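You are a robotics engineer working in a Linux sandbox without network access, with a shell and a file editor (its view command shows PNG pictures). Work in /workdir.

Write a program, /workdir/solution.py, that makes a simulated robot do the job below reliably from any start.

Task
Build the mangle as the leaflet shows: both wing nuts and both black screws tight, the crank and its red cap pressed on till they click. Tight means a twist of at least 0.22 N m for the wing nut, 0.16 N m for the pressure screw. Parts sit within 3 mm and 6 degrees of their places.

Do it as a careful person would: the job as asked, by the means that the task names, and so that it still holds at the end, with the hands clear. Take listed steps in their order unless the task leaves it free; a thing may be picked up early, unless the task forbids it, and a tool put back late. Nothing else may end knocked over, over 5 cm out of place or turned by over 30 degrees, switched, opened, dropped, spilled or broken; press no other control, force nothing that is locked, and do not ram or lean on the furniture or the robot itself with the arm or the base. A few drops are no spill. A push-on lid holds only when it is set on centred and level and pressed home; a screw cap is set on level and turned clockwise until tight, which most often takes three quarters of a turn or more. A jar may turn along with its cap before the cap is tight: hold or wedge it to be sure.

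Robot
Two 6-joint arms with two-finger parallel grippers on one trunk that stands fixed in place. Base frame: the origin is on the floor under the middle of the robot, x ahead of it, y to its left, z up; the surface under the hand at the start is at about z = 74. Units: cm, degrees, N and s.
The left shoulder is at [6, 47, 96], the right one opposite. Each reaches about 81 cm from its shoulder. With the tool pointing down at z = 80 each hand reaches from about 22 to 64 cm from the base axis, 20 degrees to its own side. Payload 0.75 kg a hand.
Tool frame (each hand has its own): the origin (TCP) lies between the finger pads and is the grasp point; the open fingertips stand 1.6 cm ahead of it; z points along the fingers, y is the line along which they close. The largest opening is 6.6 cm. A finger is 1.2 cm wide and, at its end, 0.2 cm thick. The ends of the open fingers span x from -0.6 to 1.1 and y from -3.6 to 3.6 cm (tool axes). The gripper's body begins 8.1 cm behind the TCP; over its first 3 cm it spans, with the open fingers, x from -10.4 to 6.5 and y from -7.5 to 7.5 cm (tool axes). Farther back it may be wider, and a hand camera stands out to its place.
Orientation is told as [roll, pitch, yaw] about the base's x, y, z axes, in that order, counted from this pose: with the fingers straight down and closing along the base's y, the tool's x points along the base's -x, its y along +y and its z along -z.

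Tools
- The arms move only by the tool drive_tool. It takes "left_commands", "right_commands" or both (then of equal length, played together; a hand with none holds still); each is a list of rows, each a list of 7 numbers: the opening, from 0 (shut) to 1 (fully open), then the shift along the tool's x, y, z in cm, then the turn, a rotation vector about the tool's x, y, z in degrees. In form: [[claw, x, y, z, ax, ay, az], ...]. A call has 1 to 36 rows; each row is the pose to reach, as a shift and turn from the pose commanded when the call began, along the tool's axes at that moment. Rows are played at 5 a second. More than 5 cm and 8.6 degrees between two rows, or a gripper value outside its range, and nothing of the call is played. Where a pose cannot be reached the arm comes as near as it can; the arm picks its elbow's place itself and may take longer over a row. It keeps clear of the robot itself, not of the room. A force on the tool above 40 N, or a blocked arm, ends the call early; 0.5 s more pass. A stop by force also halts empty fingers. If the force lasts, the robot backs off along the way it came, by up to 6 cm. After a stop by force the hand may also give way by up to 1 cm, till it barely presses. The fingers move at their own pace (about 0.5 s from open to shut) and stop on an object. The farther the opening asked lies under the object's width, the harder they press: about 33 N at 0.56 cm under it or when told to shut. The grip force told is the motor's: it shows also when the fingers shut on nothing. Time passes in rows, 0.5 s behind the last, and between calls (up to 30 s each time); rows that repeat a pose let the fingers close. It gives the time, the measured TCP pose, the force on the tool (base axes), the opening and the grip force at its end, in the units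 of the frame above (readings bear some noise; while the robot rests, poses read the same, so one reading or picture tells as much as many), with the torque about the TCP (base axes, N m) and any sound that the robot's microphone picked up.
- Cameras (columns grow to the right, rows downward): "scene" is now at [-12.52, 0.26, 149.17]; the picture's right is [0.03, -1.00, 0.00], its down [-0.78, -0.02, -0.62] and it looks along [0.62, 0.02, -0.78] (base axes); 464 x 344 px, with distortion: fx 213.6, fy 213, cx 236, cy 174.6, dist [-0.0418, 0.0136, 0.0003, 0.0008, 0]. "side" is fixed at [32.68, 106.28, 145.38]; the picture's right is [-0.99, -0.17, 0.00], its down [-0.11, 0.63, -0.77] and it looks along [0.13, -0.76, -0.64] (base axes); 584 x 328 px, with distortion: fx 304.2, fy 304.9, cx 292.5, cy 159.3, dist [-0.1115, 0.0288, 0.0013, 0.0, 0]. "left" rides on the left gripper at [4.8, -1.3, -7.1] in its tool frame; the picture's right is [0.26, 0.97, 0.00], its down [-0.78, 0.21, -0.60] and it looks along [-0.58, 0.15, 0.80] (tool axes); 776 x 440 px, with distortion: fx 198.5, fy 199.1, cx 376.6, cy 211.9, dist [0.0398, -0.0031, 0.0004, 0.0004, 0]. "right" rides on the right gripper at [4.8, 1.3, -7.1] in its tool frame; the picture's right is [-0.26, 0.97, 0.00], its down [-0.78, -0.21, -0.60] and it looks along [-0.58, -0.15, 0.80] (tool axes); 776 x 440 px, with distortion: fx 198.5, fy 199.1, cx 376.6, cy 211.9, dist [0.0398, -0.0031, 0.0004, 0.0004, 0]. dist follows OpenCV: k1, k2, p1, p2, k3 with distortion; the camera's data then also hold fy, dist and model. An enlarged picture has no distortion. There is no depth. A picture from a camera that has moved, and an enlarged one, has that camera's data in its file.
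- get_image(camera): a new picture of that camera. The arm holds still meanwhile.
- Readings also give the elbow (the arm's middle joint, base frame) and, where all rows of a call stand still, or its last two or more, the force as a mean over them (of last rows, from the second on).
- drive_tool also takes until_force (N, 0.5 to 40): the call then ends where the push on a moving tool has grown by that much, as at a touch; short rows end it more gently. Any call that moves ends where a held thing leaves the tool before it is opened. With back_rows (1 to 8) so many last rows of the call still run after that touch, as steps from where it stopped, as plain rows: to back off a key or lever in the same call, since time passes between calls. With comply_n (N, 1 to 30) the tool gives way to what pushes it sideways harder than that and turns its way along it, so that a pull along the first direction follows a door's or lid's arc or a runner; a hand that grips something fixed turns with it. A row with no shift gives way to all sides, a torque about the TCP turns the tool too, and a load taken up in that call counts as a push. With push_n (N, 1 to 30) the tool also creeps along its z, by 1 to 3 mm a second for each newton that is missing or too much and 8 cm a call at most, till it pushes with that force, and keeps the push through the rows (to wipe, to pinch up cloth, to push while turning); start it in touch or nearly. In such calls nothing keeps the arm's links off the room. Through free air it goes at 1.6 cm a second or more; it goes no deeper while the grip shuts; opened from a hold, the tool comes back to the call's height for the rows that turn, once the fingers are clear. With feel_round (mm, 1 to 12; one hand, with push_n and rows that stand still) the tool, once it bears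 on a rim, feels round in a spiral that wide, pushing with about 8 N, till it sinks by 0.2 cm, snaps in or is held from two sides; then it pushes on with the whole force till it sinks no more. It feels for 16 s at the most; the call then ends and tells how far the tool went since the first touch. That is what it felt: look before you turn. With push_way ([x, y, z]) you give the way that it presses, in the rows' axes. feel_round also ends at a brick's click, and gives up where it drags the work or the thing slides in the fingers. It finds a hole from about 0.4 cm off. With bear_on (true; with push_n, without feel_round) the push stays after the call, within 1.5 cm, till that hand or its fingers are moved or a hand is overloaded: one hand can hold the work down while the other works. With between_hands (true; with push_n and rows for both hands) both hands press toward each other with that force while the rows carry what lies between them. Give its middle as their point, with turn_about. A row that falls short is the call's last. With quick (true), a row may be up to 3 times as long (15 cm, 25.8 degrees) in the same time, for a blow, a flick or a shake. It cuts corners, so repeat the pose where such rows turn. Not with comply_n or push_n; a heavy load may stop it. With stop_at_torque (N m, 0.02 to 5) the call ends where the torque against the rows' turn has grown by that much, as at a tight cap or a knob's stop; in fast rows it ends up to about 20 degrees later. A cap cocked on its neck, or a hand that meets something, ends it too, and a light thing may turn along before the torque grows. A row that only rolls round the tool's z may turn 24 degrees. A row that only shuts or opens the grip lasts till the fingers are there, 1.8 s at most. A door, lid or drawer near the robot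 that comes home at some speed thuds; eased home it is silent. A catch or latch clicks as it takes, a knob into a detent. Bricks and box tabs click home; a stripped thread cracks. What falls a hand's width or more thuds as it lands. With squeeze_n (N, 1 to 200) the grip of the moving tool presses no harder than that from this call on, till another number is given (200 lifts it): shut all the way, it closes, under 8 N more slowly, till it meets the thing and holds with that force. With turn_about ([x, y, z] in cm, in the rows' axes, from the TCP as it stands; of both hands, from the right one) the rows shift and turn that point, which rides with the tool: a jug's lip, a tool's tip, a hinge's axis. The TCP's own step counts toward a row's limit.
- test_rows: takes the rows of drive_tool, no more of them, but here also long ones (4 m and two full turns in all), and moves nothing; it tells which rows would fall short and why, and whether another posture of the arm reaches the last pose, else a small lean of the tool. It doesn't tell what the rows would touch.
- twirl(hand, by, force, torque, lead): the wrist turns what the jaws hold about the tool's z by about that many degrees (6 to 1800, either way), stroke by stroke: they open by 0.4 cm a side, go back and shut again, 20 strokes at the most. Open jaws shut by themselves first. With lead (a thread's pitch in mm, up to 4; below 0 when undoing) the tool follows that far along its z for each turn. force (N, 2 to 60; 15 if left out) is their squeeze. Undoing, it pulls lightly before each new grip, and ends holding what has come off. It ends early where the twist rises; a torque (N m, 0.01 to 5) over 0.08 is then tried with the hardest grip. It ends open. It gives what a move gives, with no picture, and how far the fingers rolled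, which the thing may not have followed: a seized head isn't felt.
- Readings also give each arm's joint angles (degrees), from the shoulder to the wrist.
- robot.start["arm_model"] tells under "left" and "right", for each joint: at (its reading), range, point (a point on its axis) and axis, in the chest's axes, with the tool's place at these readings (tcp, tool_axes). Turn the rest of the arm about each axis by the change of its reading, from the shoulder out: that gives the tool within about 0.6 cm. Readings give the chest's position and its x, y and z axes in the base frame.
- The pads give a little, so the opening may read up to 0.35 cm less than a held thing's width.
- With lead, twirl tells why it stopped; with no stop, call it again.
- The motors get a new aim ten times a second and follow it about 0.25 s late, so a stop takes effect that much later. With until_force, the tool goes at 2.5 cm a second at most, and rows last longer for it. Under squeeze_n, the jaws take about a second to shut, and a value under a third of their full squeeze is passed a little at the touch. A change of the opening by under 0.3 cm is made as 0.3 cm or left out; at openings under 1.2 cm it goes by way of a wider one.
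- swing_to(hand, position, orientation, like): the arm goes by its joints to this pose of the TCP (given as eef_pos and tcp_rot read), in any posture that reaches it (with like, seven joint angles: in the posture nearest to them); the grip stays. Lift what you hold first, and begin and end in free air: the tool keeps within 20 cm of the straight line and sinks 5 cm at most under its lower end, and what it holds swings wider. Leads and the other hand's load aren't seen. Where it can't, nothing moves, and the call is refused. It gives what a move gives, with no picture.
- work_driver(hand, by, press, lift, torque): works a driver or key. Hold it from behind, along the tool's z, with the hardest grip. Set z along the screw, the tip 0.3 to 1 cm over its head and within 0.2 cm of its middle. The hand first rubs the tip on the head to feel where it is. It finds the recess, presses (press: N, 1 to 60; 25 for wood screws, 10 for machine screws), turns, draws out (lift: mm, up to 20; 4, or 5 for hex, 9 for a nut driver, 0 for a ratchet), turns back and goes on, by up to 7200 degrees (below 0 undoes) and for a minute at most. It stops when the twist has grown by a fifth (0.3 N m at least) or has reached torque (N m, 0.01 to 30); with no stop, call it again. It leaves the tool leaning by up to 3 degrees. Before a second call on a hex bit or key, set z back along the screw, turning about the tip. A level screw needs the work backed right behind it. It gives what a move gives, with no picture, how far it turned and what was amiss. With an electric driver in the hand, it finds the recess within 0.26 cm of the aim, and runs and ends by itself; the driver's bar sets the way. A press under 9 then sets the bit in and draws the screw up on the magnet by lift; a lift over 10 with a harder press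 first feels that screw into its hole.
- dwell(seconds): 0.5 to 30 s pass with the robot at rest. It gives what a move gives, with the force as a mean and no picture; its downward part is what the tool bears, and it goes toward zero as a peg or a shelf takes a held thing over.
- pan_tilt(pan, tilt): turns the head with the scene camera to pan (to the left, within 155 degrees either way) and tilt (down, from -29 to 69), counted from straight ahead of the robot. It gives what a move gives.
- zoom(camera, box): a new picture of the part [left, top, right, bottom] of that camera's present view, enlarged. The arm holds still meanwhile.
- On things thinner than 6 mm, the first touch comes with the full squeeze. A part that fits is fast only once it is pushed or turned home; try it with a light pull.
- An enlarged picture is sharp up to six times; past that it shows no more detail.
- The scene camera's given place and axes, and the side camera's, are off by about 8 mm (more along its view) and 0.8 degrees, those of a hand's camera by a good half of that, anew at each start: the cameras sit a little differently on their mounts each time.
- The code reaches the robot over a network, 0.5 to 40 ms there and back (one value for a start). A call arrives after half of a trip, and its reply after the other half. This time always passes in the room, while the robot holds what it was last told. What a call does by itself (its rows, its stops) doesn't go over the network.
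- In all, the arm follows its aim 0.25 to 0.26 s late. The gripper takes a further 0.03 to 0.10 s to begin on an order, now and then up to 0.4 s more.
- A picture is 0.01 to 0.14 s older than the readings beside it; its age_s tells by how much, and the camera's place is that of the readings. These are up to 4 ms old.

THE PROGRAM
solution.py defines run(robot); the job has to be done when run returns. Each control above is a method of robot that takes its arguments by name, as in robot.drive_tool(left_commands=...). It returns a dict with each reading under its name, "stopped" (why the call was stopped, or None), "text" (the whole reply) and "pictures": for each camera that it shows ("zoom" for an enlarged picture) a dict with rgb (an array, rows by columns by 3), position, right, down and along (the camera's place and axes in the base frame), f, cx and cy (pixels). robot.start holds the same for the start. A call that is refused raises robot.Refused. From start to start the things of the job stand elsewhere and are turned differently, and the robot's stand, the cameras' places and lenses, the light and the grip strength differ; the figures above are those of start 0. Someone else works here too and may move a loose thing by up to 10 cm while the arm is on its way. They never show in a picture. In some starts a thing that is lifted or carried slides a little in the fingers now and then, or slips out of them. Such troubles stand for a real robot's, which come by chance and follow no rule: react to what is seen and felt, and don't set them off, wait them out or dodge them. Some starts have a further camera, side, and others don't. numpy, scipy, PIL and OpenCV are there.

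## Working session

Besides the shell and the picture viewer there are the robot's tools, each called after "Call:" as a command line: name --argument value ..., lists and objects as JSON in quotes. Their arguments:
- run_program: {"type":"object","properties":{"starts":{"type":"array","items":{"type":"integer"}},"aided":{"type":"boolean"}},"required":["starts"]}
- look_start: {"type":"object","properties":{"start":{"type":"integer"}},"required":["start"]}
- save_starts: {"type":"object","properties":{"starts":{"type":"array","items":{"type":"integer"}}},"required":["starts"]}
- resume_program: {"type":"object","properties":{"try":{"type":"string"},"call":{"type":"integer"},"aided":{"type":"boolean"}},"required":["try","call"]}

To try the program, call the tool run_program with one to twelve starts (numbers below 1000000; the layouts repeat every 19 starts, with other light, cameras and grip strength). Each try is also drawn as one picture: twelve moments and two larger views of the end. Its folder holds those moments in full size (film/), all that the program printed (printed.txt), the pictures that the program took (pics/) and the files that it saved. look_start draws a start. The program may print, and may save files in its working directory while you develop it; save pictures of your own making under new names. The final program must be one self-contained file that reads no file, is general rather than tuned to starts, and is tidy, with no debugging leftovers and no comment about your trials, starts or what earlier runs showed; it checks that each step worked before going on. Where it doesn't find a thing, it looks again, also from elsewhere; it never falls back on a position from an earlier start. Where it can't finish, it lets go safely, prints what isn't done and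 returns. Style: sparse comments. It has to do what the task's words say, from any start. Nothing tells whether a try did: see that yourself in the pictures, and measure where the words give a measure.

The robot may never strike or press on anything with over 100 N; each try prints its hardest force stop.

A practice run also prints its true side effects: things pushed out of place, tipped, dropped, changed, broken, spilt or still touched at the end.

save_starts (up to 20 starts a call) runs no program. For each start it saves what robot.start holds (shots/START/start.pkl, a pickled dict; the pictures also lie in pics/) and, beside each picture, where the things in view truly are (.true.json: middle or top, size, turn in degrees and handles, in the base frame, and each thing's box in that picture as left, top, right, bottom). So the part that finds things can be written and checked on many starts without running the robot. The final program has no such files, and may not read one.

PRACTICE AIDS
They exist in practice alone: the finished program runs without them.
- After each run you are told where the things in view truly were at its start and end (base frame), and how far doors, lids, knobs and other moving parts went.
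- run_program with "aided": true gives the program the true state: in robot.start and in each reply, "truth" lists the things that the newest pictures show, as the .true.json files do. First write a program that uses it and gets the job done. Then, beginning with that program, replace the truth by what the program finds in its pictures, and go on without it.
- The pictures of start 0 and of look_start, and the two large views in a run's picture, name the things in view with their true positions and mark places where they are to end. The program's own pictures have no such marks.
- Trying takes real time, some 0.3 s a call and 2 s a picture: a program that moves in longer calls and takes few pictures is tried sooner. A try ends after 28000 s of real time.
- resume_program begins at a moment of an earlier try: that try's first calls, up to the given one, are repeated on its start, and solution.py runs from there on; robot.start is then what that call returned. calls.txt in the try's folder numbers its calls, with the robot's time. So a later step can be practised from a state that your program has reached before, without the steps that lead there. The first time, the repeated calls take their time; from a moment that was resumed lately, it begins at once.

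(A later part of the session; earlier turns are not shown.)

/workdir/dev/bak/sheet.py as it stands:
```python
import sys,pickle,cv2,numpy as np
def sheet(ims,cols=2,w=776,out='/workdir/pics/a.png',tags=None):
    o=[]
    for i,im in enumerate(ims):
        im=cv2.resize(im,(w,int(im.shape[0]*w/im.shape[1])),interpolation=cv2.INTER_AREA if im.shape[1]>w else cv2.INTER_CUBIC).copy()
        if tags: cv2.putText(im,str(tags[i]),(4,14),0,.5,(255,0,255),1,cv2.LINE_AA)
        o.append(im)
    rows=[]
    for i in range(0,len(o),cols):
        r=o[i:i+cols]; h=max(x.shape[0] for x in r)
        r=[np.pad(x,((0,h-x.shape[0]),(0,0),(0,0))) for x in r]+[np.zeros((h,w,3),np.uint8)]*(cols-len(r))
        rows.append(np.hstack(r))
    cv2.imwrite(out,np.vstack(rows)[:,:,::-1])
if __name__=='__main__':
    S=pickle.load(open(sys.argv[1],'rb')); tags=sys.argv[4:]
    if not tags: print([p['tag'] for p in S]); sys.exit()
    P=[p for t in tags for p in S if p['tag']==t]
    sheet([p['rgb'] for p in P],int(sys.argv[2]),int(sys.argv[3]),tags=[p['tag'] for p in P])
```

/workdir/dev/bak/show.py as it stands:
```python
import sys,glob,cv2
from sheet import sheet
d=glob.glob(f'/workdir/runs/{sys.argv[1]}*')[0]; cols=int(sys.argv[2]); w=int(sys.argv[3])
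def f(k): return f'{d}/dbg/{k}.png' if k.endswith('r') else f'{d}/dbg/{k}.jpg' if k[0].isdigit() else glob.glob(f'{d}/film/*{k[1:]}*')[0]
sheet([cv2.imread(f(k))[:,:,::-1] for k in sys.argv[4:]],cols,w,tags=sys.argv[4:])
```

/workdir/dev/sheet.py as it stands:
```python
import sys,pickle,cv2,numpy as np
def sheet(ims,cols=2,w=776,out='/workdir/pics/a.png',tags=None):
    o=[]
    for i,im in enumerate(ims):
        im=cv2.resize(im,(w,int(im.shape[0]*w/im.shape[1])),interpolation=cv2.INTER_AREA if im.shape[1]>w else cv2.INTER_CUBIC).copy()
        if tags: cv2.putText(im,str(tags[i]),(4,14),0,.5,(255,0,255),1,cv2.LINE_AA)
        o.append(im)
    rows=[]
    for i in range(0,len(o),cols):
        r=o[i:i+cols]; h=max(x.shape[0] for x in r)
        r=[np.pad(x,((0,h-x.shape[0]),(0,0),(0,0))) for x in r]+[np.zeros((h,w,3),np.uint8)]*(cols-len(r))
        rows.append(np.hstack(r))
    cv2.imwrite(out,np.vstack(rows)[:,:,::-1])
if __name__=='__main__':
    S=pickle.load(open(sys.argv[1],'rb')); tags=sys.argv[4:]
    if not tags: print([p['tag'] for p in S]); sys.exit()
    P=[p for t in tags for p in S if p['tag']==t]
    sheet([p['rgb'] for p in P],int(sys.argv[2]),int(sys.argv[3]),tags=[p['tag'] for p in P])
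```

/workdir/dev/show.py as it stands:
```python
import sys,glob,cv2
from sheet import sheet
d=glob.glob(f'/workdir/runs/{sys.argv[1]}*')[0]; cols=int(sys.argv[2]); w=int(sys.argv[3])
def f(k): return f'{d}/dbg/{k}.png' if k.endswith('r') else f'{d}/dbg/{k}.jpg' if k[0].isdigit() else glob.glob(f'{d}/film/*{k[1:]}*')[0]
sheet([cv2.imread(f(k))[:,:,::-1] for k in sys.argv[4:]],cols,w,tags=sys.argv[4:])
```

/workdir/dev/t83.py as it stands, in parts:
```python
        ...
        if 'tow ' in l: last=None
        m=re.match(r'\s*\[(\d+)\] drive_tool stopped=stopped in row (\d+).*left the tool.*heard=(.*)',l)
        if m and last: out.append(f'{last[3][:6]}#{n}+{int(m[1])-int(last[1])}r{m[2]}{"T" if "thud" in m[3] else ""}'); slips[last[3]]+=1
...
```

View /workdir/pics/a.png

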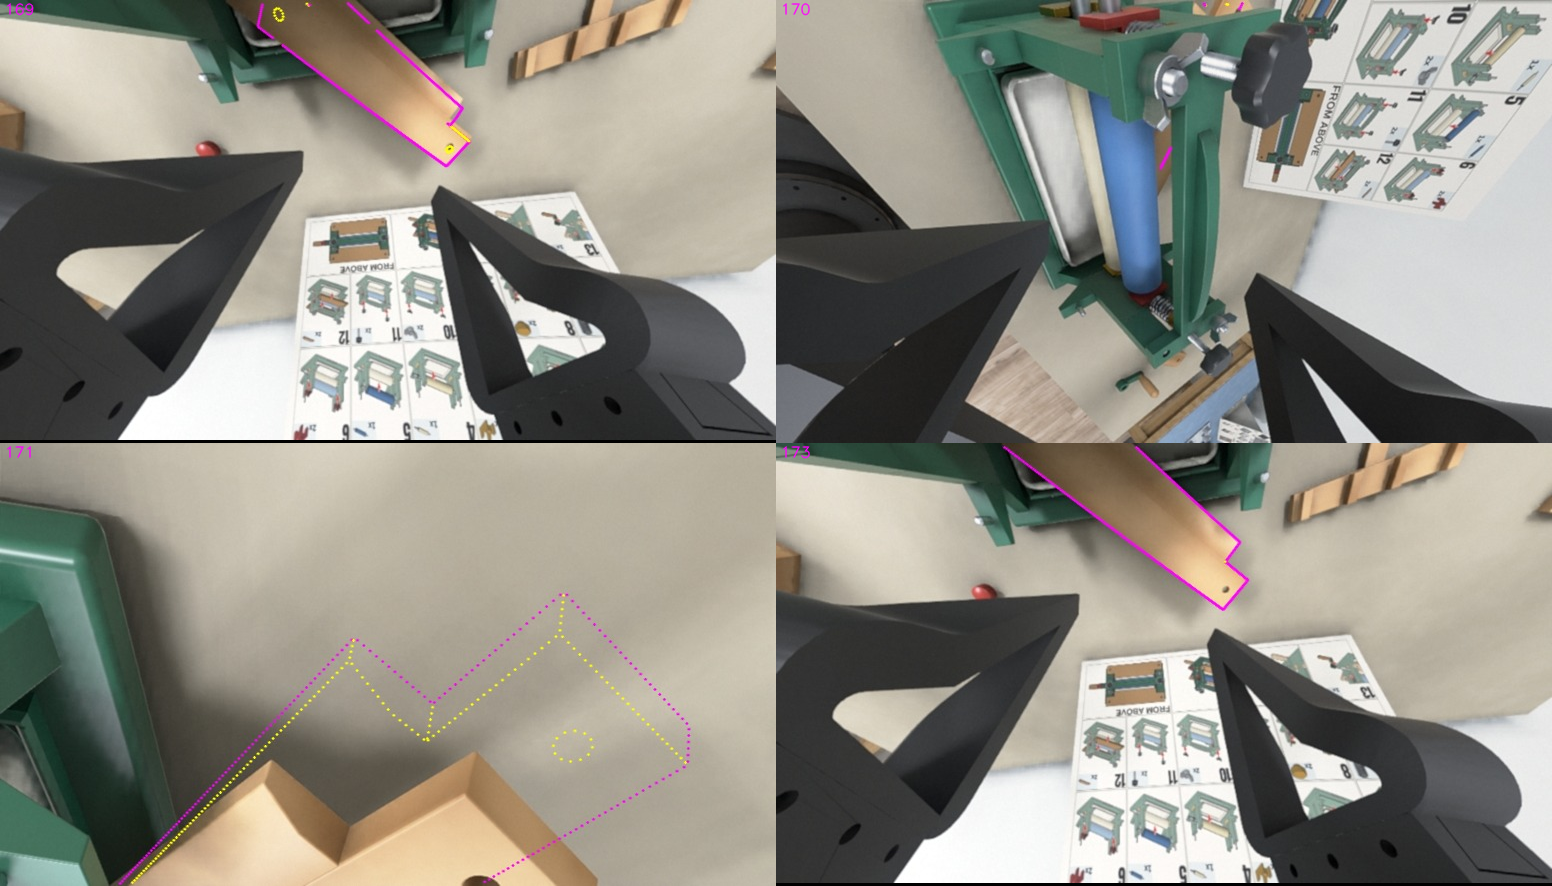

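```bash
cd /workdir/dev; ./lg 080_start218 'saved put_screws' | cut -c1-120 | sed -n '/1036 1640s/,$p' | grep -v "locate\|search board\|recover" | head -60; python show.py 080_start218 3 520 203 207 208 211 212 213
```

```text
[1038 1648s] side 31.57253798013958 [(0.04, 196), (0.05, 187)] <203>
[1038 1648s] search perch [55.52 46.18 74.97] [-0. 0. -1.] <204>
[1038 1648s] shift board by left to [31. 63.] 90 lean 0 tilt 180 to 180 span 5.8 5.8
[1040 1657s] spot board 0.67 edges 0.70 <205>
[1046 1662s] take board left miss [-0.1 0.07 -0.11 -0.06 0.18 -0.34] opening 5.78 settle [0.12, 0.09]
[1049 1667s] holds board 0.70 [-0. 0.02 -0.12 -0.62 -0.06 0.1 ] 0.79 [-0.25 -0.06 -0.11 -2.89 0.66 -0.17] <206>
[1054 1672s] overturn left [31. 63. 74.]
[1056 1679s] spot board 0.66 edges 0.54 <207>
[1062 1685s] take board left miss [0.12 0.07 -0.03 -0.31 0.13 -0.07] opening 3.69 settle [0.28, 0.07]
[1065 1693s] holds board 0.16 [0. -0.12 -0.01 1.05 0.56 -0.66] 0.25 [0.12 -0.12 -0.46 0.23 12.05 1.35] <208>
 [1068] drive_tool stopped=stopped in row 11 (left hand): the held thing left the tool; the commanded pose is now the me
[1078 1716s] side None [(0.13, 342), (0.12, 323)] <211>
[1080 1722s] side -119.06073433097903 [(0.57, 289), (0.47, 272)] <212>
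[1080 1722s] shift board by left to [31. 63.] -90 lean 0 tilt 0 to 0 span 5.8 5.8
[1082 1730s] spot board 0.68 edges 0.53 <213>
[1090 1738s] take board left miss [-0.1 -0.14 -0.14 -0.27 -0. -0.03] opening 5.74 settle [0.23, 0.24, 0.16, 0.11]
 [1091] drive_tool stopped=stopped in row 2 (left hand): the held thing left the tool; the commanded pose is now the mea
[1101 1754s] side None [(0.37, 207), (0.48, 185)] <216>
[1103 1760s] side -109.69631332572047 [(0.18, 287), (0.48, 265)] <217>
[1103 1760s] overturn left [31. 64.5 74. ]
[1105 1767s] spot board 0.72 edges 0.64 <218>
[1114 1776s] take board left miss [0.08 0.14 0.15 -0.24 0.35 -0.54] opening 3.72 settle [0.35, 0.11, 0.26, 0.21]
[1117 1784s] holds board 0.53 [-0. -0.07 -0.07 -0.36 -1.17 0.59] 0.76 [-0.47 0.01 0.27 -0.92 3.6 -1.24] <219>
[1128 1807s] side -119.86461367811361 [(0.53, 286), (0.58, 267)] <222>
[1131 1818s] side 122.06290335519134 [(0.02, 353), (0.02, 319)] <223>
[1131 1818s] overturn left [31. 64.5 74. ]
[1134 1827s] spot board 0.65 edges 0.54 <224>
[1139 1833s] take board left miss [-0.04 -0.05 0.1 -0.12 0.08 -0.05] opening 3.65 settle [0.34, 0.04]
[1142 1840s] holds board 0.18 [0. -0.12 -0.02 0.92 0.45 -0.62] 0.23 [0.41 -0.13 -0.18 1.32 -1.74 0.18] <225>
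 [1145] drive_tool stopped=stopped in row 11 (left hand): the held thing left the tool; the commanded pose is now the me
[1155 1866s] side 125.09418491210366 [(0.03, 337), (0.02, 316)] <228>
[1158 1877s] side -116.83332815204338 [(0.17, 289), (0.5, 267)] <229>
[1158 1877s] overturn left [31. 66. 74.]
[1160 1882s] spot board 0.76 edges 0.67 <230>
[1165 1887s] take board left miss [-0.06 -0.09 0.03 0.03 -0.07 0.15] opening 3.72 settle [0.25, 0.04]
[1168 1895s] holds board 0.31 [0. -0.07 -0.01 -0.1 1.52 -0.1 ] 0.62 [0.53 -0.06 -0.72 -0.25 -3.81 0.07] <231>
 [1171] drive_tool stopped=stopped in row 10 (left hand): the held thing left the tool; the commanded pose is now the me
[1181 1922s] side -120.2833792380666 [(0.32, 283), (0.59, 262)] <234>
[1184 1932s] side 121.64413779523835 [(0.03, 342), (0.04, 322)] <235>
[1184 1932s] overturn left [31. 66. 74.]
[1186 1938s] spot board 0.78 edges 0.70 <236>
[1192 1944s] take board left miss [0.03 -0.03 0.08 0.18 -0.08 0.23] opening 3.72 settle [0.12, 0.07]
[1195 1951s] holds board 0.17 [0. 0.03 0.07 -0.08 0.38 -0.12] 0.49 [-0.06 -0. 0.47 1.21 -6.71 0.32] <237>
[1206 1975s] side -120.52271215038985 [(0.6, 290), (0.49, 272)] <240>
[1209 1985s] side 121.4048048829151 [(0.04, 352), (0.12, 313)] <241>
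[1209 1985s] fetch board lean 0 height 0.2
[1215 2005s] spot board 0.66 edges 0.50 <243>
[1220 2011s] take board left miss [0.01 0.02 -0.01 0.15 -0.09 -0.09] opening 5.74 settle [0.19, 0.04]
 [1221] drive_tool stopped=stopped in row 2 (left hand): the held thing left the tool; the commanded pose is now the mea
[1231 2028s] side 125.50678447420393 [(0.03, 339), (0.03, 322)] <246>
[1234 2039s] side -116.42072858994311 [(0.17, 288), (0.51, 265)] <247>
[1234 2039s] overturn left [31. 66. 74.]
[1236 2044s] spot board 0.74 edges 0.65 <248>
[1242 2051s] take board left miss [-0.07 -0.04 0.13 -0.14 -0.06 -0.18] opening 3.72 settle [0.21, 0.05]
[1245 2058s] holds board 0.31 [0.01 -0.05 0.03 -0.23 1.81 0.07] 0.61 [0.53 -0.06 -0.73 -0.53 -4.02 0.37] <249>
 [1248] drive_tool stopped=stopped in row 11 (left hand): the held thing left the tool; the commanded pose is now the me
[1258 2085s] side -121.2197774230513 [(0.55, 290), (0.59, 272)] <252>
[1261 2096s] side 120.70773961025363 [(0.03, 355), (0.02, 324)] <253>
[1261 2096s] overturn left [31. 66. 74.]
[1263 2104s] spot board 0.71 edges 0.60 <254>
```

View /workdir/pics/a.png

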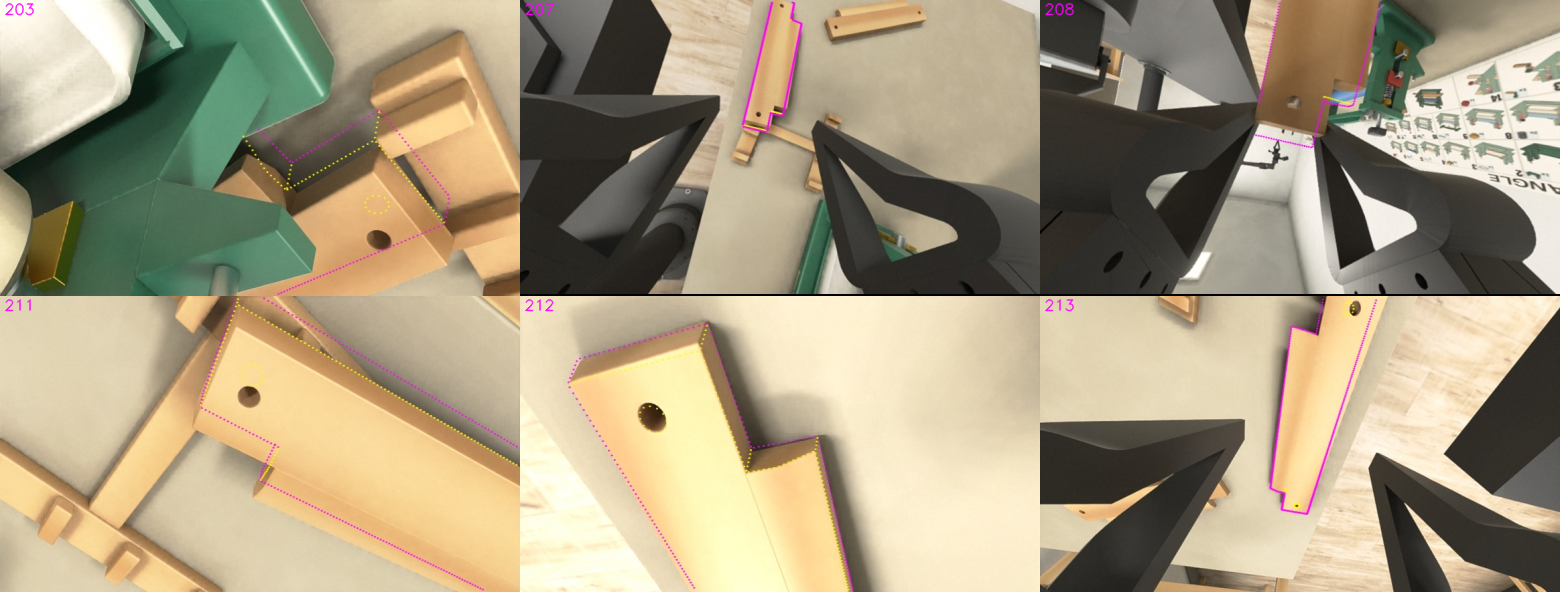

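```bash
cd /workdir/dev; sed -n '/^class Shape/,$p' vis.py
```

```text
class Shape:
    """A union of convex solids, with points along its edges and along the rims of its holes."""

    def __init__(self, solids, rims=(), step=0.2, plain=(), only=None, colours=None, creases=True):
        self.solids = list(solids) + list(plain)
        self.colours = colours if isinstance(colours, list) else [colours] * len(self.solids)
        self.vertices = np.vstack(list(solids) + list(rims) + list(plain))
        planes, edges, first = [], [], 0
        for k, v in enumerate(self.solids):
            hull = ConvexHull(v)
            eq = hull.equations
            planes.append(eq[np.unique(np.round(eq, 3) + 0.0, axis=0, return_index=True)[1]])
            if k >= len(solids):
                continue
            for f, others in enumerate(hull.neighbors):
                for j, g in enumerate(others):
                    if g > f and eq[f, :3] @ eq[g, :3] < 0.9999:
                        a, b = np.delete(hull.simplices[f], j) + first
                        sharp = creases and eq[f, :3] @ eq[g, :3] < 0.82
                        edges.append((a, b, eq[f, :3], eq[g, :3], sharp, False, self.colours[k] or ''))
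            first += len(v)
        for v in rims:
            up = unit(np.cross(v[1] - v[0], v[2] - v[1]))
            edges += [(first + i, first + (i + 1) % len(v), up, up, True, True, '') for i in range(len(v))]
            first += len(v)
        self.planes = np.vstack(planes).astype(np.float32)
        self.starts = np.cumsum([0] + [len(p) for p in planes[:-1]])
        self.middles = np.array([(v.min(0) + v.max(0)) / 2 for v in self.solids])
        self.radii = np.array([np.linalg.norm(v - m, axis=1).max() for v, m in zip(self.solids, self.middles)])
        self.middle = (self.vertices.min(0) + self.vertices.max(0)) / 2
        if edges:
            self._sample(edges, step, only)

    def _sample(self, edges, step, only):
        a, b, n1, n2, sharp, rim, colour = (np.array(c) for c in zip(*edges))
        length = np.linalg.norm(self.vertices[b] - self.vertices[a], axis=1)
        count = np.maximum(1, np.round(length / step)).astype(int)
        e = np.repeat(np.arange(len(a)), count)
        t = np.concatenate([(np.arange(c) + 0.5) / c for c in count])[:, None]
        points = (1 - t) * self.vertices[a[e]] + t * self.vertices[b[e]]
        along = ((self.vertices[b] - self.vertices[a]) / length[:, None])[e]
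        across = np.cross(along, n1[e])
        angles = (np.arange(12) + 0.37) * np.pi / 6
        filled = sum(self.contains(points + 0.02 * (math.cos(w) * n1[e] + math.sin(w) * across)).astype(int)
                     for w in angles)
        real = rim[e] | (filled < 6) | ~sharp[e] & (filled < 7) | sharp[e] & (filled > 7) & (filled < 11)
        keep = real & (rim[e] | (length[e] > 0.25 * step) | (np.arange(len(e)) % 2 == 0))
        if only is not None:
            keep &= only(points)
        e = e[keep]
        self.links = (a[e], b[e], t[keep])
        self.points, self.along = points[keep], along[keep]
        self.n1, self.n2, self.sharp, self.colour = n1[e], n2[e], sharp[e], colour[e]
        self.inner = filled[keep] > 7

    def distance(self, points):
        """A lower bound on each point's distance from the shape; below zero inside it."""
        d = self.planes[:, :3] @ points.T.astype(np.float32) + self.planes[:, 3:]
        return np.min([part.max(0) for part in np.split(d, self.starts[1:])], axis=0)

    def contains(self, points):
        return self.distance(points) < 0

    def hides(self, points, eye, margin=0.03):
        """Which of the points this shape hides from the eye (all in its own frame)."""
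        hidden = np.zeros(len(points), bool)
        rays = points - eye
        length = np.linalg.norm(rays, axis=1)
        to_middle = self.middles - eye
        reach = (rays / length[:, None]) @ to_middle.T
        near = ((to_middle ** 2).sum(1) - reach ** 2 < self.radii ** 2) & (reach - self.radii < length[:, None])
        for k in np.flatnonzero(near.any(0)):
            i = np.flatnonzero(near[:, k] & ~hidden)
            planes = self.planes[self.starts[k]:self.starts[k + 1] if k + 1 < len(self.starts) else None]
            a = points[i] @ planes[:, :3].T + planes[:, 3] + margin
            b = planes[:, :3] @ eye + planes[:, 3] + margin
            t = a / (a - b + 1e-12)
            enter = np.where(a > 0, np.where(b > 0, 2.0, t), 0.0).max(1)
            leave = np.where((a <= 0) & (b > 0), t, 1.0).min(1)
            hidden[i] = enter < leave
        return hidden


class View:
    """One picture with its lens. Poses of things are given in the camera's frame."""

    def __init__(self, picture, tint=None):
        self.rgb = np.ascontiguousarray(picture['rgb'])
        self.h, self.w = self.rgb.shape[:2]
        self.f = np.array([picture['f'], picture.get('fy', picture['f'])])
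        self.c = np.array([picture['cx'], picture['cy']]) - 0.5
        self.dist = np.array(picture.get('dist', [0] * 5), float)
        u, _, vt = np.linalg.svd(np.c_[picture['right'], picture['down'], picture['along']])
        self.told = pose(picture['position'], u @ vt)
        self.smooth = cv2.GaussianBlur(self.rgb.astype(np.float32), (0, 0), 0.7)
        self._bearings, self._likes = {}, {}
        logs = np.log(self.smooth + 8)
        self.chroma, self.light = logs[..., ::2] - logs[..., 1:2], logs.mean(2)
        if tint is not None:
            self.balance(tint)

    def balance(self, tint):
        """Takes the table's colour and brightness in this picture as the measure for all others."""
        chroma, light = self.chroma[::4, ::4], self.light[::4, ::4]
        table = (np.abs(chroma - tint).max(2) < 0.05) & (light > 4.5)
        enough = table.mean() > 0.04
        self.tint = np.median(chroma[table], axis=0) if enough else np.asarray(tint, np.float32)
        self.level = float(np.percentile(light[table], 60)) if enough else 5.3

    def like(self, colour):
        """For each pixel, from 0 to 1, how well it suits a colour."""
        if colour not in self._likes:
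            r, b = np.moveaxis(self.chroma - self.tint, 2, 0)
            light = self.light - self.level
            if colour == 'green':
                m = ramp(-r, 0.14, 0.3) * ramp(-r - 2 * b, -0.05, 0.1)
            elif colour == 'red':
                m = ramp(r + np.minimum(b, 0), 0.2, 0.4)
            elif colour == 'brass':
                m = ramp(-b - 1.2 * r, 0.18, 0.35) * ramp(r, -0.25, -0.15) * ramp(-b, 0.25, 0.4)
            elif colour == 'blue':
                m = ramp(b - r, 0.3, 0.5) * ramp(b, 0.1, 0.2)
            elif colour == 'wood':
                r = r + 0.1 * ramp(self.smooth[..., 0], 225, 250)
                m = ramp(r - b, 0.11, 0.22) * ramp(r - 0.2 * b, 0.04, 0.09) * ramp(-b, 0.01, 0.06)
                m *= (1 - self.like('brass')) * (1 - self.like('red'))
            elif colour == 'plain':
                m = 1 - np.max([self.like(c) for c in ('green', 'red', 'brass', 'blue', 'wood')], axis=0)
            elif colour == 'white':
                m = ramp(b - r, 0.05, 0.11) * ramp(light, -0.25, -0.05) * self.like('plain')
            elif colour == 'cream':
                m = ramp(light, 0.04, 0.12) * self.like('plain')
            elif colour == 'black':
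                m = ramp(-light, 0.45, 0.75) * ramp(b - r, 0.0, 0.08) * self.like('plain')
            elif colour == 'steel':
                m = np.maximum(ramp(b - r, 0.06, 0.13), ramp(-light, 0.8, 1.2))
                m = m * cv2.erode(self.like('plain'), np.ones((3, 3)))
            else:
                m = ramp(-np.hypot(r, b), -0.11, -0.07) * ramp(-np.abs(light + 0.15), -0.5, -0.35)
            self._likes[colour] = m.astype(np.float32)
        return self._likes[colour]

    def project(self, p):
        p = np.atleast_2d(p)
        x = p[:, :2] / np.maximum(p[:, 2:], 0.3)
        if self.dist.any():
            k1, k2, p1, p2 = self.dist[:4]
            r = np.minimum((x ** 2).sum(1), 6.0)
            xy = 2 * x[:, 0] * x[:, 1]
            x = x * (1 + k1 * r + k2 * r * r)[:, None] + np.c_[p1 * xy + p2 * (r + 2 * x[:, 0] ** 2),
                                                               p2 * xy + p1 * (r + 2 * x[:, 1] ** 2)]
        return x * self.f + self.c

    def rays(self, uv):
        K = np.array([[self.f[0], 0, self.c[0]], [0, self.f[1], self.c[1]], [0, 0, 1]])
        x = cv2.undistortPoints(np.array(uv, float).reshape(-1, 1, 2), K, self.dist)[:, 0]
        return np.c_[x, np.ones(len(x))]

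    def inside(self, uv, border=3):
        return (uv >= border).all(-1) & (uv[..., 0] < self.w - border) & (uv[..., 1] < self.h - border)

    def outline(self, shape, T, others=(), limit=900):
        """The edge points of a shape that can be seen: indices, pixels and normals in the picture."""
        eye = inv(T)[:3, 3]
        to_eye = eye - shape.points
        f1, f2 = (to_eye * shape.n1).sum(1) > 0, (to_eye * shape.n2).sum(1) > 0
        i = np.flatnonzero((f1 != f2) | shape.sharp & f1)
        p = apply(T, shape.points[i])
        i = i[self.inside(self.project(p)) & (p[:, 2] > 1)]
        if len(i) > 2 * limit:
            i = i[np.linspace(0, len(i) - 1, 2 * limit).astype(int)]
        i = i[~shape.hides(shape.points[i], eye)]
        for other, P in others:
            back = inv(P)
            i = i[~other.hides(apply(back @ T, shape.points[i]), back[:3, 3], -0.03)]
        p = apply(T, shape.points[i])
        uv = self.project(p)
        d = self.project(p + 0.01 * shape.along[i] @ T[:3, :3].T) - uv
        size = np.linalg.norm(d, axis=1)
        normal = np.c_[-d[:, 1], d[:, 0]] / np.maximum(size, 1e-9)[:, None]
        out = self.project(p + 0.01 * (shape.n1[i] + shape.n2[i]) @ T[:3, :3].T) - uv
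        normal *= np.where((out * normal).sum(1) < 0, -1, 1)[:, None]
        ok = size > 0.0025 * self.f[0] / p[:, 2]
        return i[ok], uv[ok], normal[ok], (f1 != f2)[i[ok]] & ~shape.inner[i[ok]]

    def profiles(self, uv, normal, reach):
        """How much like an edge the picture is at each step along each normal."""
        s = np.arange(-reach - 1, reach + 2, dtype=np.float32)
        line = (uv[:, None] + s[None, :, None] * normal[:, None]).astype(np.float32)
        side = (np.c_[normal[:, 1], -normal[:, 0]][:, None] * 1.2).astype(np.float32)
        a, b, c = (cv2.remap(self.smooth, line + k * side, None, cv2.INTER_LINEAR, borderMode=cv2.BORDER_REPLICATE)
                   for k in (-1, 0, 1))
        mean = (a + b + c) / 3
        level = ndimage.uniform_filter1d(mean.mean(2), 9, axis=1, mode='nearest')[:, 1:-1] + 40
        across = tinted_norm(mean[:, 2:] - mean[:, :-2]) / 2
        lengthwise = tinted_norm(c - a)[:, 1:-1] / 2.4
        return np.maximum(across - 0.8 * lengthwise, 0) / level

    def suits(self, uv, normal, offset, colour, rim, apart=0.6):
        """How well the colours on the two sides of each edge agree with the shape."""
        factor = np.ones(offset.shape)
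        for name in set(colour) - {'', 'cream'}:
            i = np.flatnonzero(colour == name)
            inner, outer = (cv2.remap(self.like(name), (uv[i, None] + (offset[i] + s)[..., None] * normal[i, None])
                                      .astype(np.float32), None, cv2.INTER_LINEAR) for s in (-2.2, 2.2))
            agree = np.where(rim[i, None], inner * (1 - apart * outer), np.minimum(inner, outer))
            floor = {'steel': 0.6, 'white': 0.5, 'black': 0.5, 'brass': 0.35}.get(name, 0.15)
            factor[i] = floor + (1 - floor) * agree
        return factor

    def bearings(self, stride):
        """Edge strength for each of twelve directions, at a stride, with an empty border."""
        if stride not in self._bearings:
            image = self.smooth[:self.h // stride * stride, :self.w // stride * stride]
            image = cv2.resize(image, (self.w // stride, self.h // stride), interpolation=cv2.INTER_AREA)
            grey = image.mean(2, keepdims=True)
            level = cv2.blur(grey, (7, 7)) + 40
            image = np.dstack([grey, 1.22 * (image - grey)])
            gx, gy = (cv2.Sobel(image, cv2.CV_32F, a, 1 - a, scale=0.125) for a in (1, 0))
            xx, xy, yy = (gx * gx).sum(2), (gx * gy).sum(2), (gy * gy).sum(2)
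            size = np.sqrt(np.hypot(xx - yy, 2 * xy)) / level
            size = size ** 2 / (size ** 2 + 0.03 ** 2)
            direction = np.arctan2(2 * xy, xx - yy)
            maps = [size * np.maximum(np.cos(direction - k * np.pi / 6), 0) ** 3 for k in range(12)]
            maps = np.array([cv2.GaussianBlur(m.astype(np.float32), (0, 0), 1.0) for m in maps])
            self._bearings[stride] = np.pad(maps, ((0, 0), (1, 1), (1, 1)))
        return self._bearings[stride]


def ramp(x, low, high):
    return np.clip((x - low) / (high - low), 0, 1)


def tinted_norm(d):
    grey = d.mean(-1)
    return np.sqrt(grey ** 2 + 1.5 * ((d - grey[..., None]) ** 2).sum(-1))


def peaks(strength, count=4):
    """Offsets and weights of the strongest maxima in each profile."""
    left, mid, right = strength[:, :-2], strength[:, 1:-1], strength[:, 2:]
    height = np.where((mid > left) & (mid >= right), mid, 0)
    j = np.argsort(-height, axis=1)[:, :count]
    left, mid, right, height = (np.take_along_axis(a, j, 1) for a in (left, mid, right, height))
    offset = j + 1 - strength.shape[1] // 2 + np.clip(0.5 * (left - right) / (left - 2 * mid + right - 1e-9), -0.5, 0.5)
    return offset, height ** 2 / (height ** 2 + 0.025 ** 2) * (0.5 + 0.5 * height / (height.max(1, keepdims=True) + 1e-6))


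def twist(x):
    return pose(x[:3], rot(x[3:]))


def untwist(T):
    return np.r_[T[:3, 3], rotvec(T)]


def pixel_rates(view, T, points, normal):
    """Pixels along each normal for each cm and degree of a step of the body in its own frame."""
    p = apply(T, points)
    uv = view.project(p)
    g = np.stack([((view.project(p + 0.001 * T[:3, k]) - uv) * normal).sum(1) for k in range(3)], 1) / 0.001
    return np.c_[g, np.radians(np.cross(points, g))]


def pull(offset, weight, now, sigma):
    """Where each edge point is drawn to, and how firmly."""
    w = weight * np.exp(-0.5 * ((offset - now[:, None]) / sigma) ** 2)
    total = w.sum(1)
    return (w * offset).sum(1) / (total + 1e-9), total / (total + 0.25)


def spread(*sigmas):
    """The information matrix of independent errors."""
    return np.diag(1.0 / np.array(sigmas, float) ** 2)


def carry(T):
    """Maps a step in the frame T to the same step in T's parent frame."""
    R, (x, y, z) = T[:3, :3], T[:3, 3]
    A = np.zeros((6, 6))
    A[:3, :3] = A[3:, 3:] = R
    A[:3, 3:] = np.radians(np.array([[0, -z, y], [z, 0, -x], [-y, x, 0]]) @ R)
    return A


class Fit:
    def __init__(self, T, score=0.0, count=0, info=None):
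        self.T, self.score, self.count = T, score, count
        self.info = np.zeros((6, 6)) if info is None else info


def refine(view, shape, T, prior, others=(), reaches=(10, 4), anchor=None):
    """Fits a shape's pose to the edges in a picture; prior is the information on steps away from anchor."""
    anchor = T if anchor is None else anchor
    fit = Fit(T)
    for reach in reaches:
        i, uv, normal, rim = view.outline(shape, T, others)
        if len(i) < 12:
            return Fit(T)
        offset, weight = peaks(view.profiles(uv, normal, reach + 2))
        weight = weight * view.suits(uv, normal, offset, shape.colour[i], rim)
        trust = np.where(rim, 1.0, 0.6) * min(1.0, 60 / len(i))
        points = shape.points[i]
        rough = 0.025 * view.f[0] / apply(T, points)[:, 2]
        for sigma in np.geomspace(reach / 2, max(0.8, reach / 7), 7):
            now = ((view.project(apply(T, points)) - uv) * normal).sum(1)
            target, firm = pull(offset, weight, now, sigma)
            J = pixel_rates(view, T, points, normal)
            w = firm * trust / (max(0.5, 0.5 * sigma) ** 2 + rough ** 2)
            H = J.T @ (J * w[:, None])
            T = T @ twist(np.linalg.solve(H + prior, J.T @ (w * (target - now)) - prior @ untwist(inv(anchor) @ T)))
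        now = ((view.project(apply(T, points)) - uv) * normal).sum(1)
        close = (weight * np.exp(-0.5 * ((offset - now[:, None]) / np.hypot(1.3, 0.8 * rough)[:, None]) ** 2)).max(1)
        fit = Fit(T, float(close @ trust / trust.sum()), len(i), H)
    return fit


def slide(view, shape, T, radius, others=(), keep=1):
    """Tries a shape at every shift in the picture up to radius (pixels); gives the best poses with their scores."""
    i, uv, normal, rim = view.outline(shape, T, others, 250)
    if len(i) < 12:
        return [(0.0, T)]
    stride = max(1, int(radius / 14))
    maps = view.bearings(stride)
    k = np.round(np.arctan2(normal[:, 1], normal[:, 0]) / np.pi * len(maps)).astype(int) % len(maps)
    steps = np.arange(-(int(radius) // stride), int(radius) // stride + 1)
    u = np.clip(np.round((uv[:, 0, None] + 0.5) / stride - 0.5).astype(int) + steps + 1, 0, maps.shape[2] - 1)
    v = np.clip(np.round((uv[:, 1, None] + 0.5) / stride - 0.5).astype(int) + steps + 1, 0, maps.shape[1] - 1)
    trust = np.where(rim, 1.0, 0.5)
    score = np.tensordot(trust, maps[k[:, None, None], v[:, :, None], u[:, None, :]], 1) / trust.sum()
    score *= 1 - 0.15 * (steps[:, None] ** 2 + steps ** 2) / steps[-1] ** 2
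    tops = np.argwhere(score == ndimage.maximum_filter(score, 5))
    tops = tops[np.argsort(-score[tuple(tops.T)])[:keep]]
    middle = np.median(uv, axis=0)
    here = view.rays(middle)[0]
    return [(float(score[a, b]), pose(R=swivel(here, view.rays(middle + stride * steps[[b, a]])[0])) @ T) for a, b in tops]


def paint(mask, pixels):
    hull = cv2.convexHull(np.clip(pixels * 8, -1e6, 1e6).astype(np.int32))
    cv2.fillConvexPoly(mask, hull, 1.0, cv2.LINE_8, 3)


def covered(view, others):
    """The pixels that other shapes take up."""
    mask = np.zeros((view.h, view.w), np.float32)
    for shape, T in others:
        for solid in shape.solids:
            p = apply(T, solid)
            if (p[:, 2] > 0.3).any():
                paint(mask, view.project(p))
    return mask


class Plan:
    """A picture as seen straight down from the camera's place, to scale at one height."""

    def __init__(self, view, camera, middle, half, height, scale, others=()):
        self.view, self.eye, self.height, self.scale = view, camera[:3, 3], height, scale
        self.corner = np.asarray(middle[:2], float) - half
        self.size = np.maximum(np.round(2 * np.broadcast_to(half, 2) * scale).astype(int), 2)
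        grid = np.mgrid[:self.size[1], :self.size[0]][::-1].reshape(2, -1).T / scale + self.corner
        p = apply(inv(camera), np.c_[grid, np.full(len(grid), height)])
        uv = view.project(p)
        uv[(p[:, 2] < 1) | (np.linalg.norm(p[:, :2], axis=1) > 2.4 * p[:, 2])] = -10
        self.uv = uv.reshape(self.size[1], self.size[0], 2).astype(np.float32)
        self.known = self.warp(1 - cv2.dilate(covered(view, others), np.ones((5, 5))))

    def warp(self, image):
        return cv2.remap(image, self.uv, None, cv2.INTER_LINEAR)

    def pixels(self, p):
        drop = (self.eye[2] - self.height) / np.maximum(self.eye[2] - p[:, 2:], 0.5)
        return (self.eye[:2] + (p[:, :2] - self.eye[:2]) * drop - self.corner) * self.scale

    def match(self, shape, T, reach):
        """The best shift of a shape up to reach (cm), by how its colours fill its silhouette."""
        hulls = [self.pixels(apply(T, s)) for s in shape.solids]
        band, reach = max(2, round(0.5 * self.scale)), max(1, round(reach * self.scale))
        low = np.floor(np.vstack(hulls).min(0)).astype(int) - band
        size = np.ceil(np.vstack(hulls).max(0)).astype(int) + band + 1 - low
        masks = {c: np.zeros(size[::-1], np.float32) for c in shape.colours if c}
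        for hull, colour in zip(hulls, shape.colours):
            if colour:
                paint(masks[colour], hull - low)
        whole = np.max(list(masks.values()), axis=0)
        score = 0
        for colour, mask in masks.items():
            edge = cv2.dilate(mask, np.ones((2 * band + 1,) * 2)) * (1 - whole)
            kernel = (mask - 0.7 * edge * mask.sum() / max(edge.sum(), 1)) / sum(m.sum() for m in masks.values())
            score = score + cv2.matchTemplate(self.window(colour, low - reach, size + 2 * reach), kernel, cv2.TM_CCORR)
        _, best, _, at = cv2.minMaxLoc(score)
        return best, shift(*(np.array(at) - reach) / self.scale, 0) @ T

    def like(self, colour):
        if not hasattr(self, colour):
            setattr(self, colour, self.warp(self.view.like(colour)) * self.known + 0.3 * (1 - self.known))
        return getattr(self, colour)

    def window(self, colour, low, size):
        move = np.array([[1, 0, -low[0]], [0, 1, -low[1]]], np.float32)
        return cv2.warpAffine(self.like(colour), move, tuple(map(int, size)), flags=cv2.INTER_NEAREST, borderValue=0.3)
```

```bash
cd /workdir/runs; for d in $(grep -l "\] side " */log.txt); do echo "== $d"; grep "\] side \|overturn\|fetch board\|saved put_boards\|left the tool" $d | sed 's/^\[[0-9 ]*s\] //; s/side [-0-9.None]* //; s/.*left the tool.*/LOST/; s/overturn.*/OVERTURN/; s/fetch board.*/FETCH/; s/, [0-9]*)/)/g; s/[][]//g' | tr '\n' ' ' | cut -c1-700; echo; done; cat /workdir/dev/fliptest.py
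```

```text
== 050_start0/log.txt
side <2> 

== 051_start3/log.txt
side <2> FETCH 

== 058_start3/log.txt
side <1> side <2> side <14> side <15> 

== 073_start1/log.txt
OVERTURN 136.7014839805184 (0.13), (0.14) <17> 18.62900101382333 (0.65), (0.56) <18> OVERTURN OVERTURN None (0.83), (0.42) <31> -46.124913260573614 (0.49), (0.6) <32> OVERTURN 118.84915880722772 (0.14), (0.38) <40> 0.7766758405326641 (0.84), (0.65) <41> 

== 073_start2/log.txt
OVERTURN OVERTURN -59.48926871848274 (0.66), (0.83) <20> 58.58321821737024 (0.65), (0.83) <21> OVERTURN -59.37573457119335 (0.77), (0.45) <29> 58.696752364659595 (0.77), (0.61) <30> OVERTURN 30.53409665500795 (0.67), (0.84) <38> None (0.73), (0.85) <39> OVERTURN None (0.85), (0.47) <47> -61.777602186968444 (0.76), (0.62) <48> 

== 073_start4/log.txt
OVERTURN 31.49470411273455 (0.23), (0.28) <17> None (0.68), (0.86) <18> OVERTURN None (0.8), (0.47) <26> -31.75626604224156 (0.53), (0.46) <27> OVERTURN 

== 073_start5/log.txt
OVERTURN 15.146218174131384 (0.65), (0.82) <17> None (0.66), (0.88) <18> OVERTURN None (0.87), (0.46) <26> -61.36853656214202 (0.82), (0.66) <27> OVERTURN None (0.88), (0.58) <37> 0.6436658989713824 (0.85), (0.56) <38> OVERTURN None (0.88), (0.48) <46> -60.8880039252463 (0.81), (0.66) <47> 

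== 073_start6/log.txt
OVERTURN 59.25215665006981 (0.54), (0.16) <17> -58.82032631662522 (0.22), (0.41) <18> OVERTURN LOST -88.6129362858272 (0.67), (0.86) <24> 29.45955065002579 (0.49), (0.62) <25> OVERTURN -59.76954449364642 (0.16), (0.16) <33> 58.30294244220654 (0.82), (0.63) <34> OVERTURN 88.97460673858268 (0.3), (0.13) <44> -29.097876228112323 (0.87), (0.68) <45> OVERTURN None (0.87), (0.78) <53> 15.41336659350399 (0.59), (0.5) <54> 

== 073_start8/log.txt
OVERTURN None (0.81), (0.53) <17> None (0.88), (0.5) <18> OVERTURN None (0.87), (0.38) <28> None (0.8), (0.45) <29> OVERTURN OVERTURN 118.70463408513095 (0.77), (0.6) <38> 0.6321511184358706 (0.84), (0.65) <39> OVERTURN None (0.86), (0.45) <47> -61.38642707903643 (0.79), (0.61) <48> 

== 074_start40/log.txt
LOST FETCH LOST 26.506574791236133 (0.07), (0.07) <154> None (0.39), (0.39) <155> OVERTURN 1.0973525484033282 (0.74), (0.56) <163> 119.16983948425623 (0.79), (0.62) <164> FETCH FETCH === saved put_boards at call 1028 

== 075_start14/log.txt
FETCH LOST (0.18), (0.19) <76> (0.11), (0.07) <77> OVERTURN (0.09), (0.1) <82> (0.35), (0.38) <83> OVERTURN OVERTURN (0.35), (0.86) <90> (0.32), (0.86) <91> OVERTURN LOST (0.68), (0.81) <97> (0.64), (0.88) <98> OVERTURN (0.86), (0.43) <103> (0.74), (0.54) <104> FETCH LOST (0.89), (0.74) <116> (0.78), (0.61) <117> FETCH === saved put_boards at call 592 

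== 075_start3/log.txt
LOST FETCH LOST (0.76), (0.8) <61> (0.14), (0.12) <62> OVERTURN (0.49), (0.82) <68> (0.38), (0.86) <69> OVERTURN (0.8), (0.32) <74> (0.83), (0.4) <75> FETCH FETCH LOST 

== 075_start4/log.txt
FETCH LOST (0.23), (0.23) <56> (0.74), (0.78) <57> OVERTURN OVERTURN OVERTURN OVERTURN OVERTURN OVERTURN OVERTURN OVERTURN 

== 075_start7/log.txt
LOST FETCH LOST (0.39), (0.81) <74> (0.4), (0.16) <75> (0.4), (0.88) <79> OVERTURN LOST (0.77), (0.58) <83> (0.8), (0.61) <84> FETCH FETCH LOST (0.01), (0.01) <100> (0.03), (0.01) <101> (0.05), (0.05) <109> (0.01), (0.01) <110> 

== 075_start9/log.txt
LOST FETCH LOST (0.19), (0.2) <75> (0.2), (0.19) <76> OVERTURN (0.36), (0.13) <83> (0.68), (0.86) <84> OVERTURN (0.12), (0.21) <88> (0.85), (0.67) <89> FETCH LOST (0.02), (0.46) <100> (0.0), (0.0) <101> (0.0), (0.0) <105> (0.08), (0.07) <106> (0.02), (0.0) <110> (0.0), (0.0) <111> 

== 080_start210/log.txt
FETCH LOST (0.86), (0.43) <148> (0.81), (0.63) <149> FETCH FETCH === saved put_boards at call 905 

== 080_start218/log.txt
LOST FETCH LOST (0.07), (0.08) <153> (0.3), (0.33) <154> (0.09), (0.08) <158> (0.34), (0.34) <159> (0.09), (0.09) <163> (0.43), (0.43) <164> (0.07), (0.07) <168> (0.27), (0.28) <169> (0.07), (0.08) <173> (0.24), (0.25) <174> (0.13), (0.36) <178> (0.06), (0.06) <182> (0.0), (0.0) <186> (0.13), (0.14) <190> (0.22), (0.2) <194> (0.09), (0.1) <195> (0.07), (0.06) <199> (0.04), (0.05) <203> OVERTURN LOST (0.13), (0.12) <211> (0.57), (0.47) <212> LOST (0.37), (0.48) <216> (0.18), (0.48) <217> OVERTURN (0.53), (0.58) <222> (0.02), (0.02) <223> OVERTURN LOST (0.03), (0.02) <228> (0.17), (0.5) <229> OVERTURN LOST (0.32), (0.59) <234> (0.03), (0.04) <235> OVERTURN (0.6), (0.49) <240> (0.04), (0.12) <2

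== 080_start222/log.txt
LOST LOST LOST FETCH LOST (0.04), (0.24) <171> (0.0), (0.0) <172> (0.02), (0.26) <176> (0.0), (0.0) <177> (0.27), (0.28) <181> (0.0), (0.0) <182> (0.0), (0.0) <186> (0.03), (0.02) <197> (0.0), (0.0) <198> (0.27), (0.28) <202> (0.0), (0.0) <203> (0.0), (0.0) <207> (0.02), (0.15) <213> (0.0), (0.0) <214> (0.23), (0.25) <218> (0.0), (0.0) <219> 

from job import *
import harness
from droptest import true
def main(robot):
    J=harness.begin(robot,Job); J.survey(); J.save('survey')
    for b in J.world.all('board'):
        try:
            b.lay(b.T@OVERTURNED)
            for n in range(6):
                if b.T[2,2]>0: break
                J.shift_thing(b,lambda p:p[2,2]>0.99); true(J,b,'shifted')
        except Exception:
            harness.failed(); J.withdraw()
```

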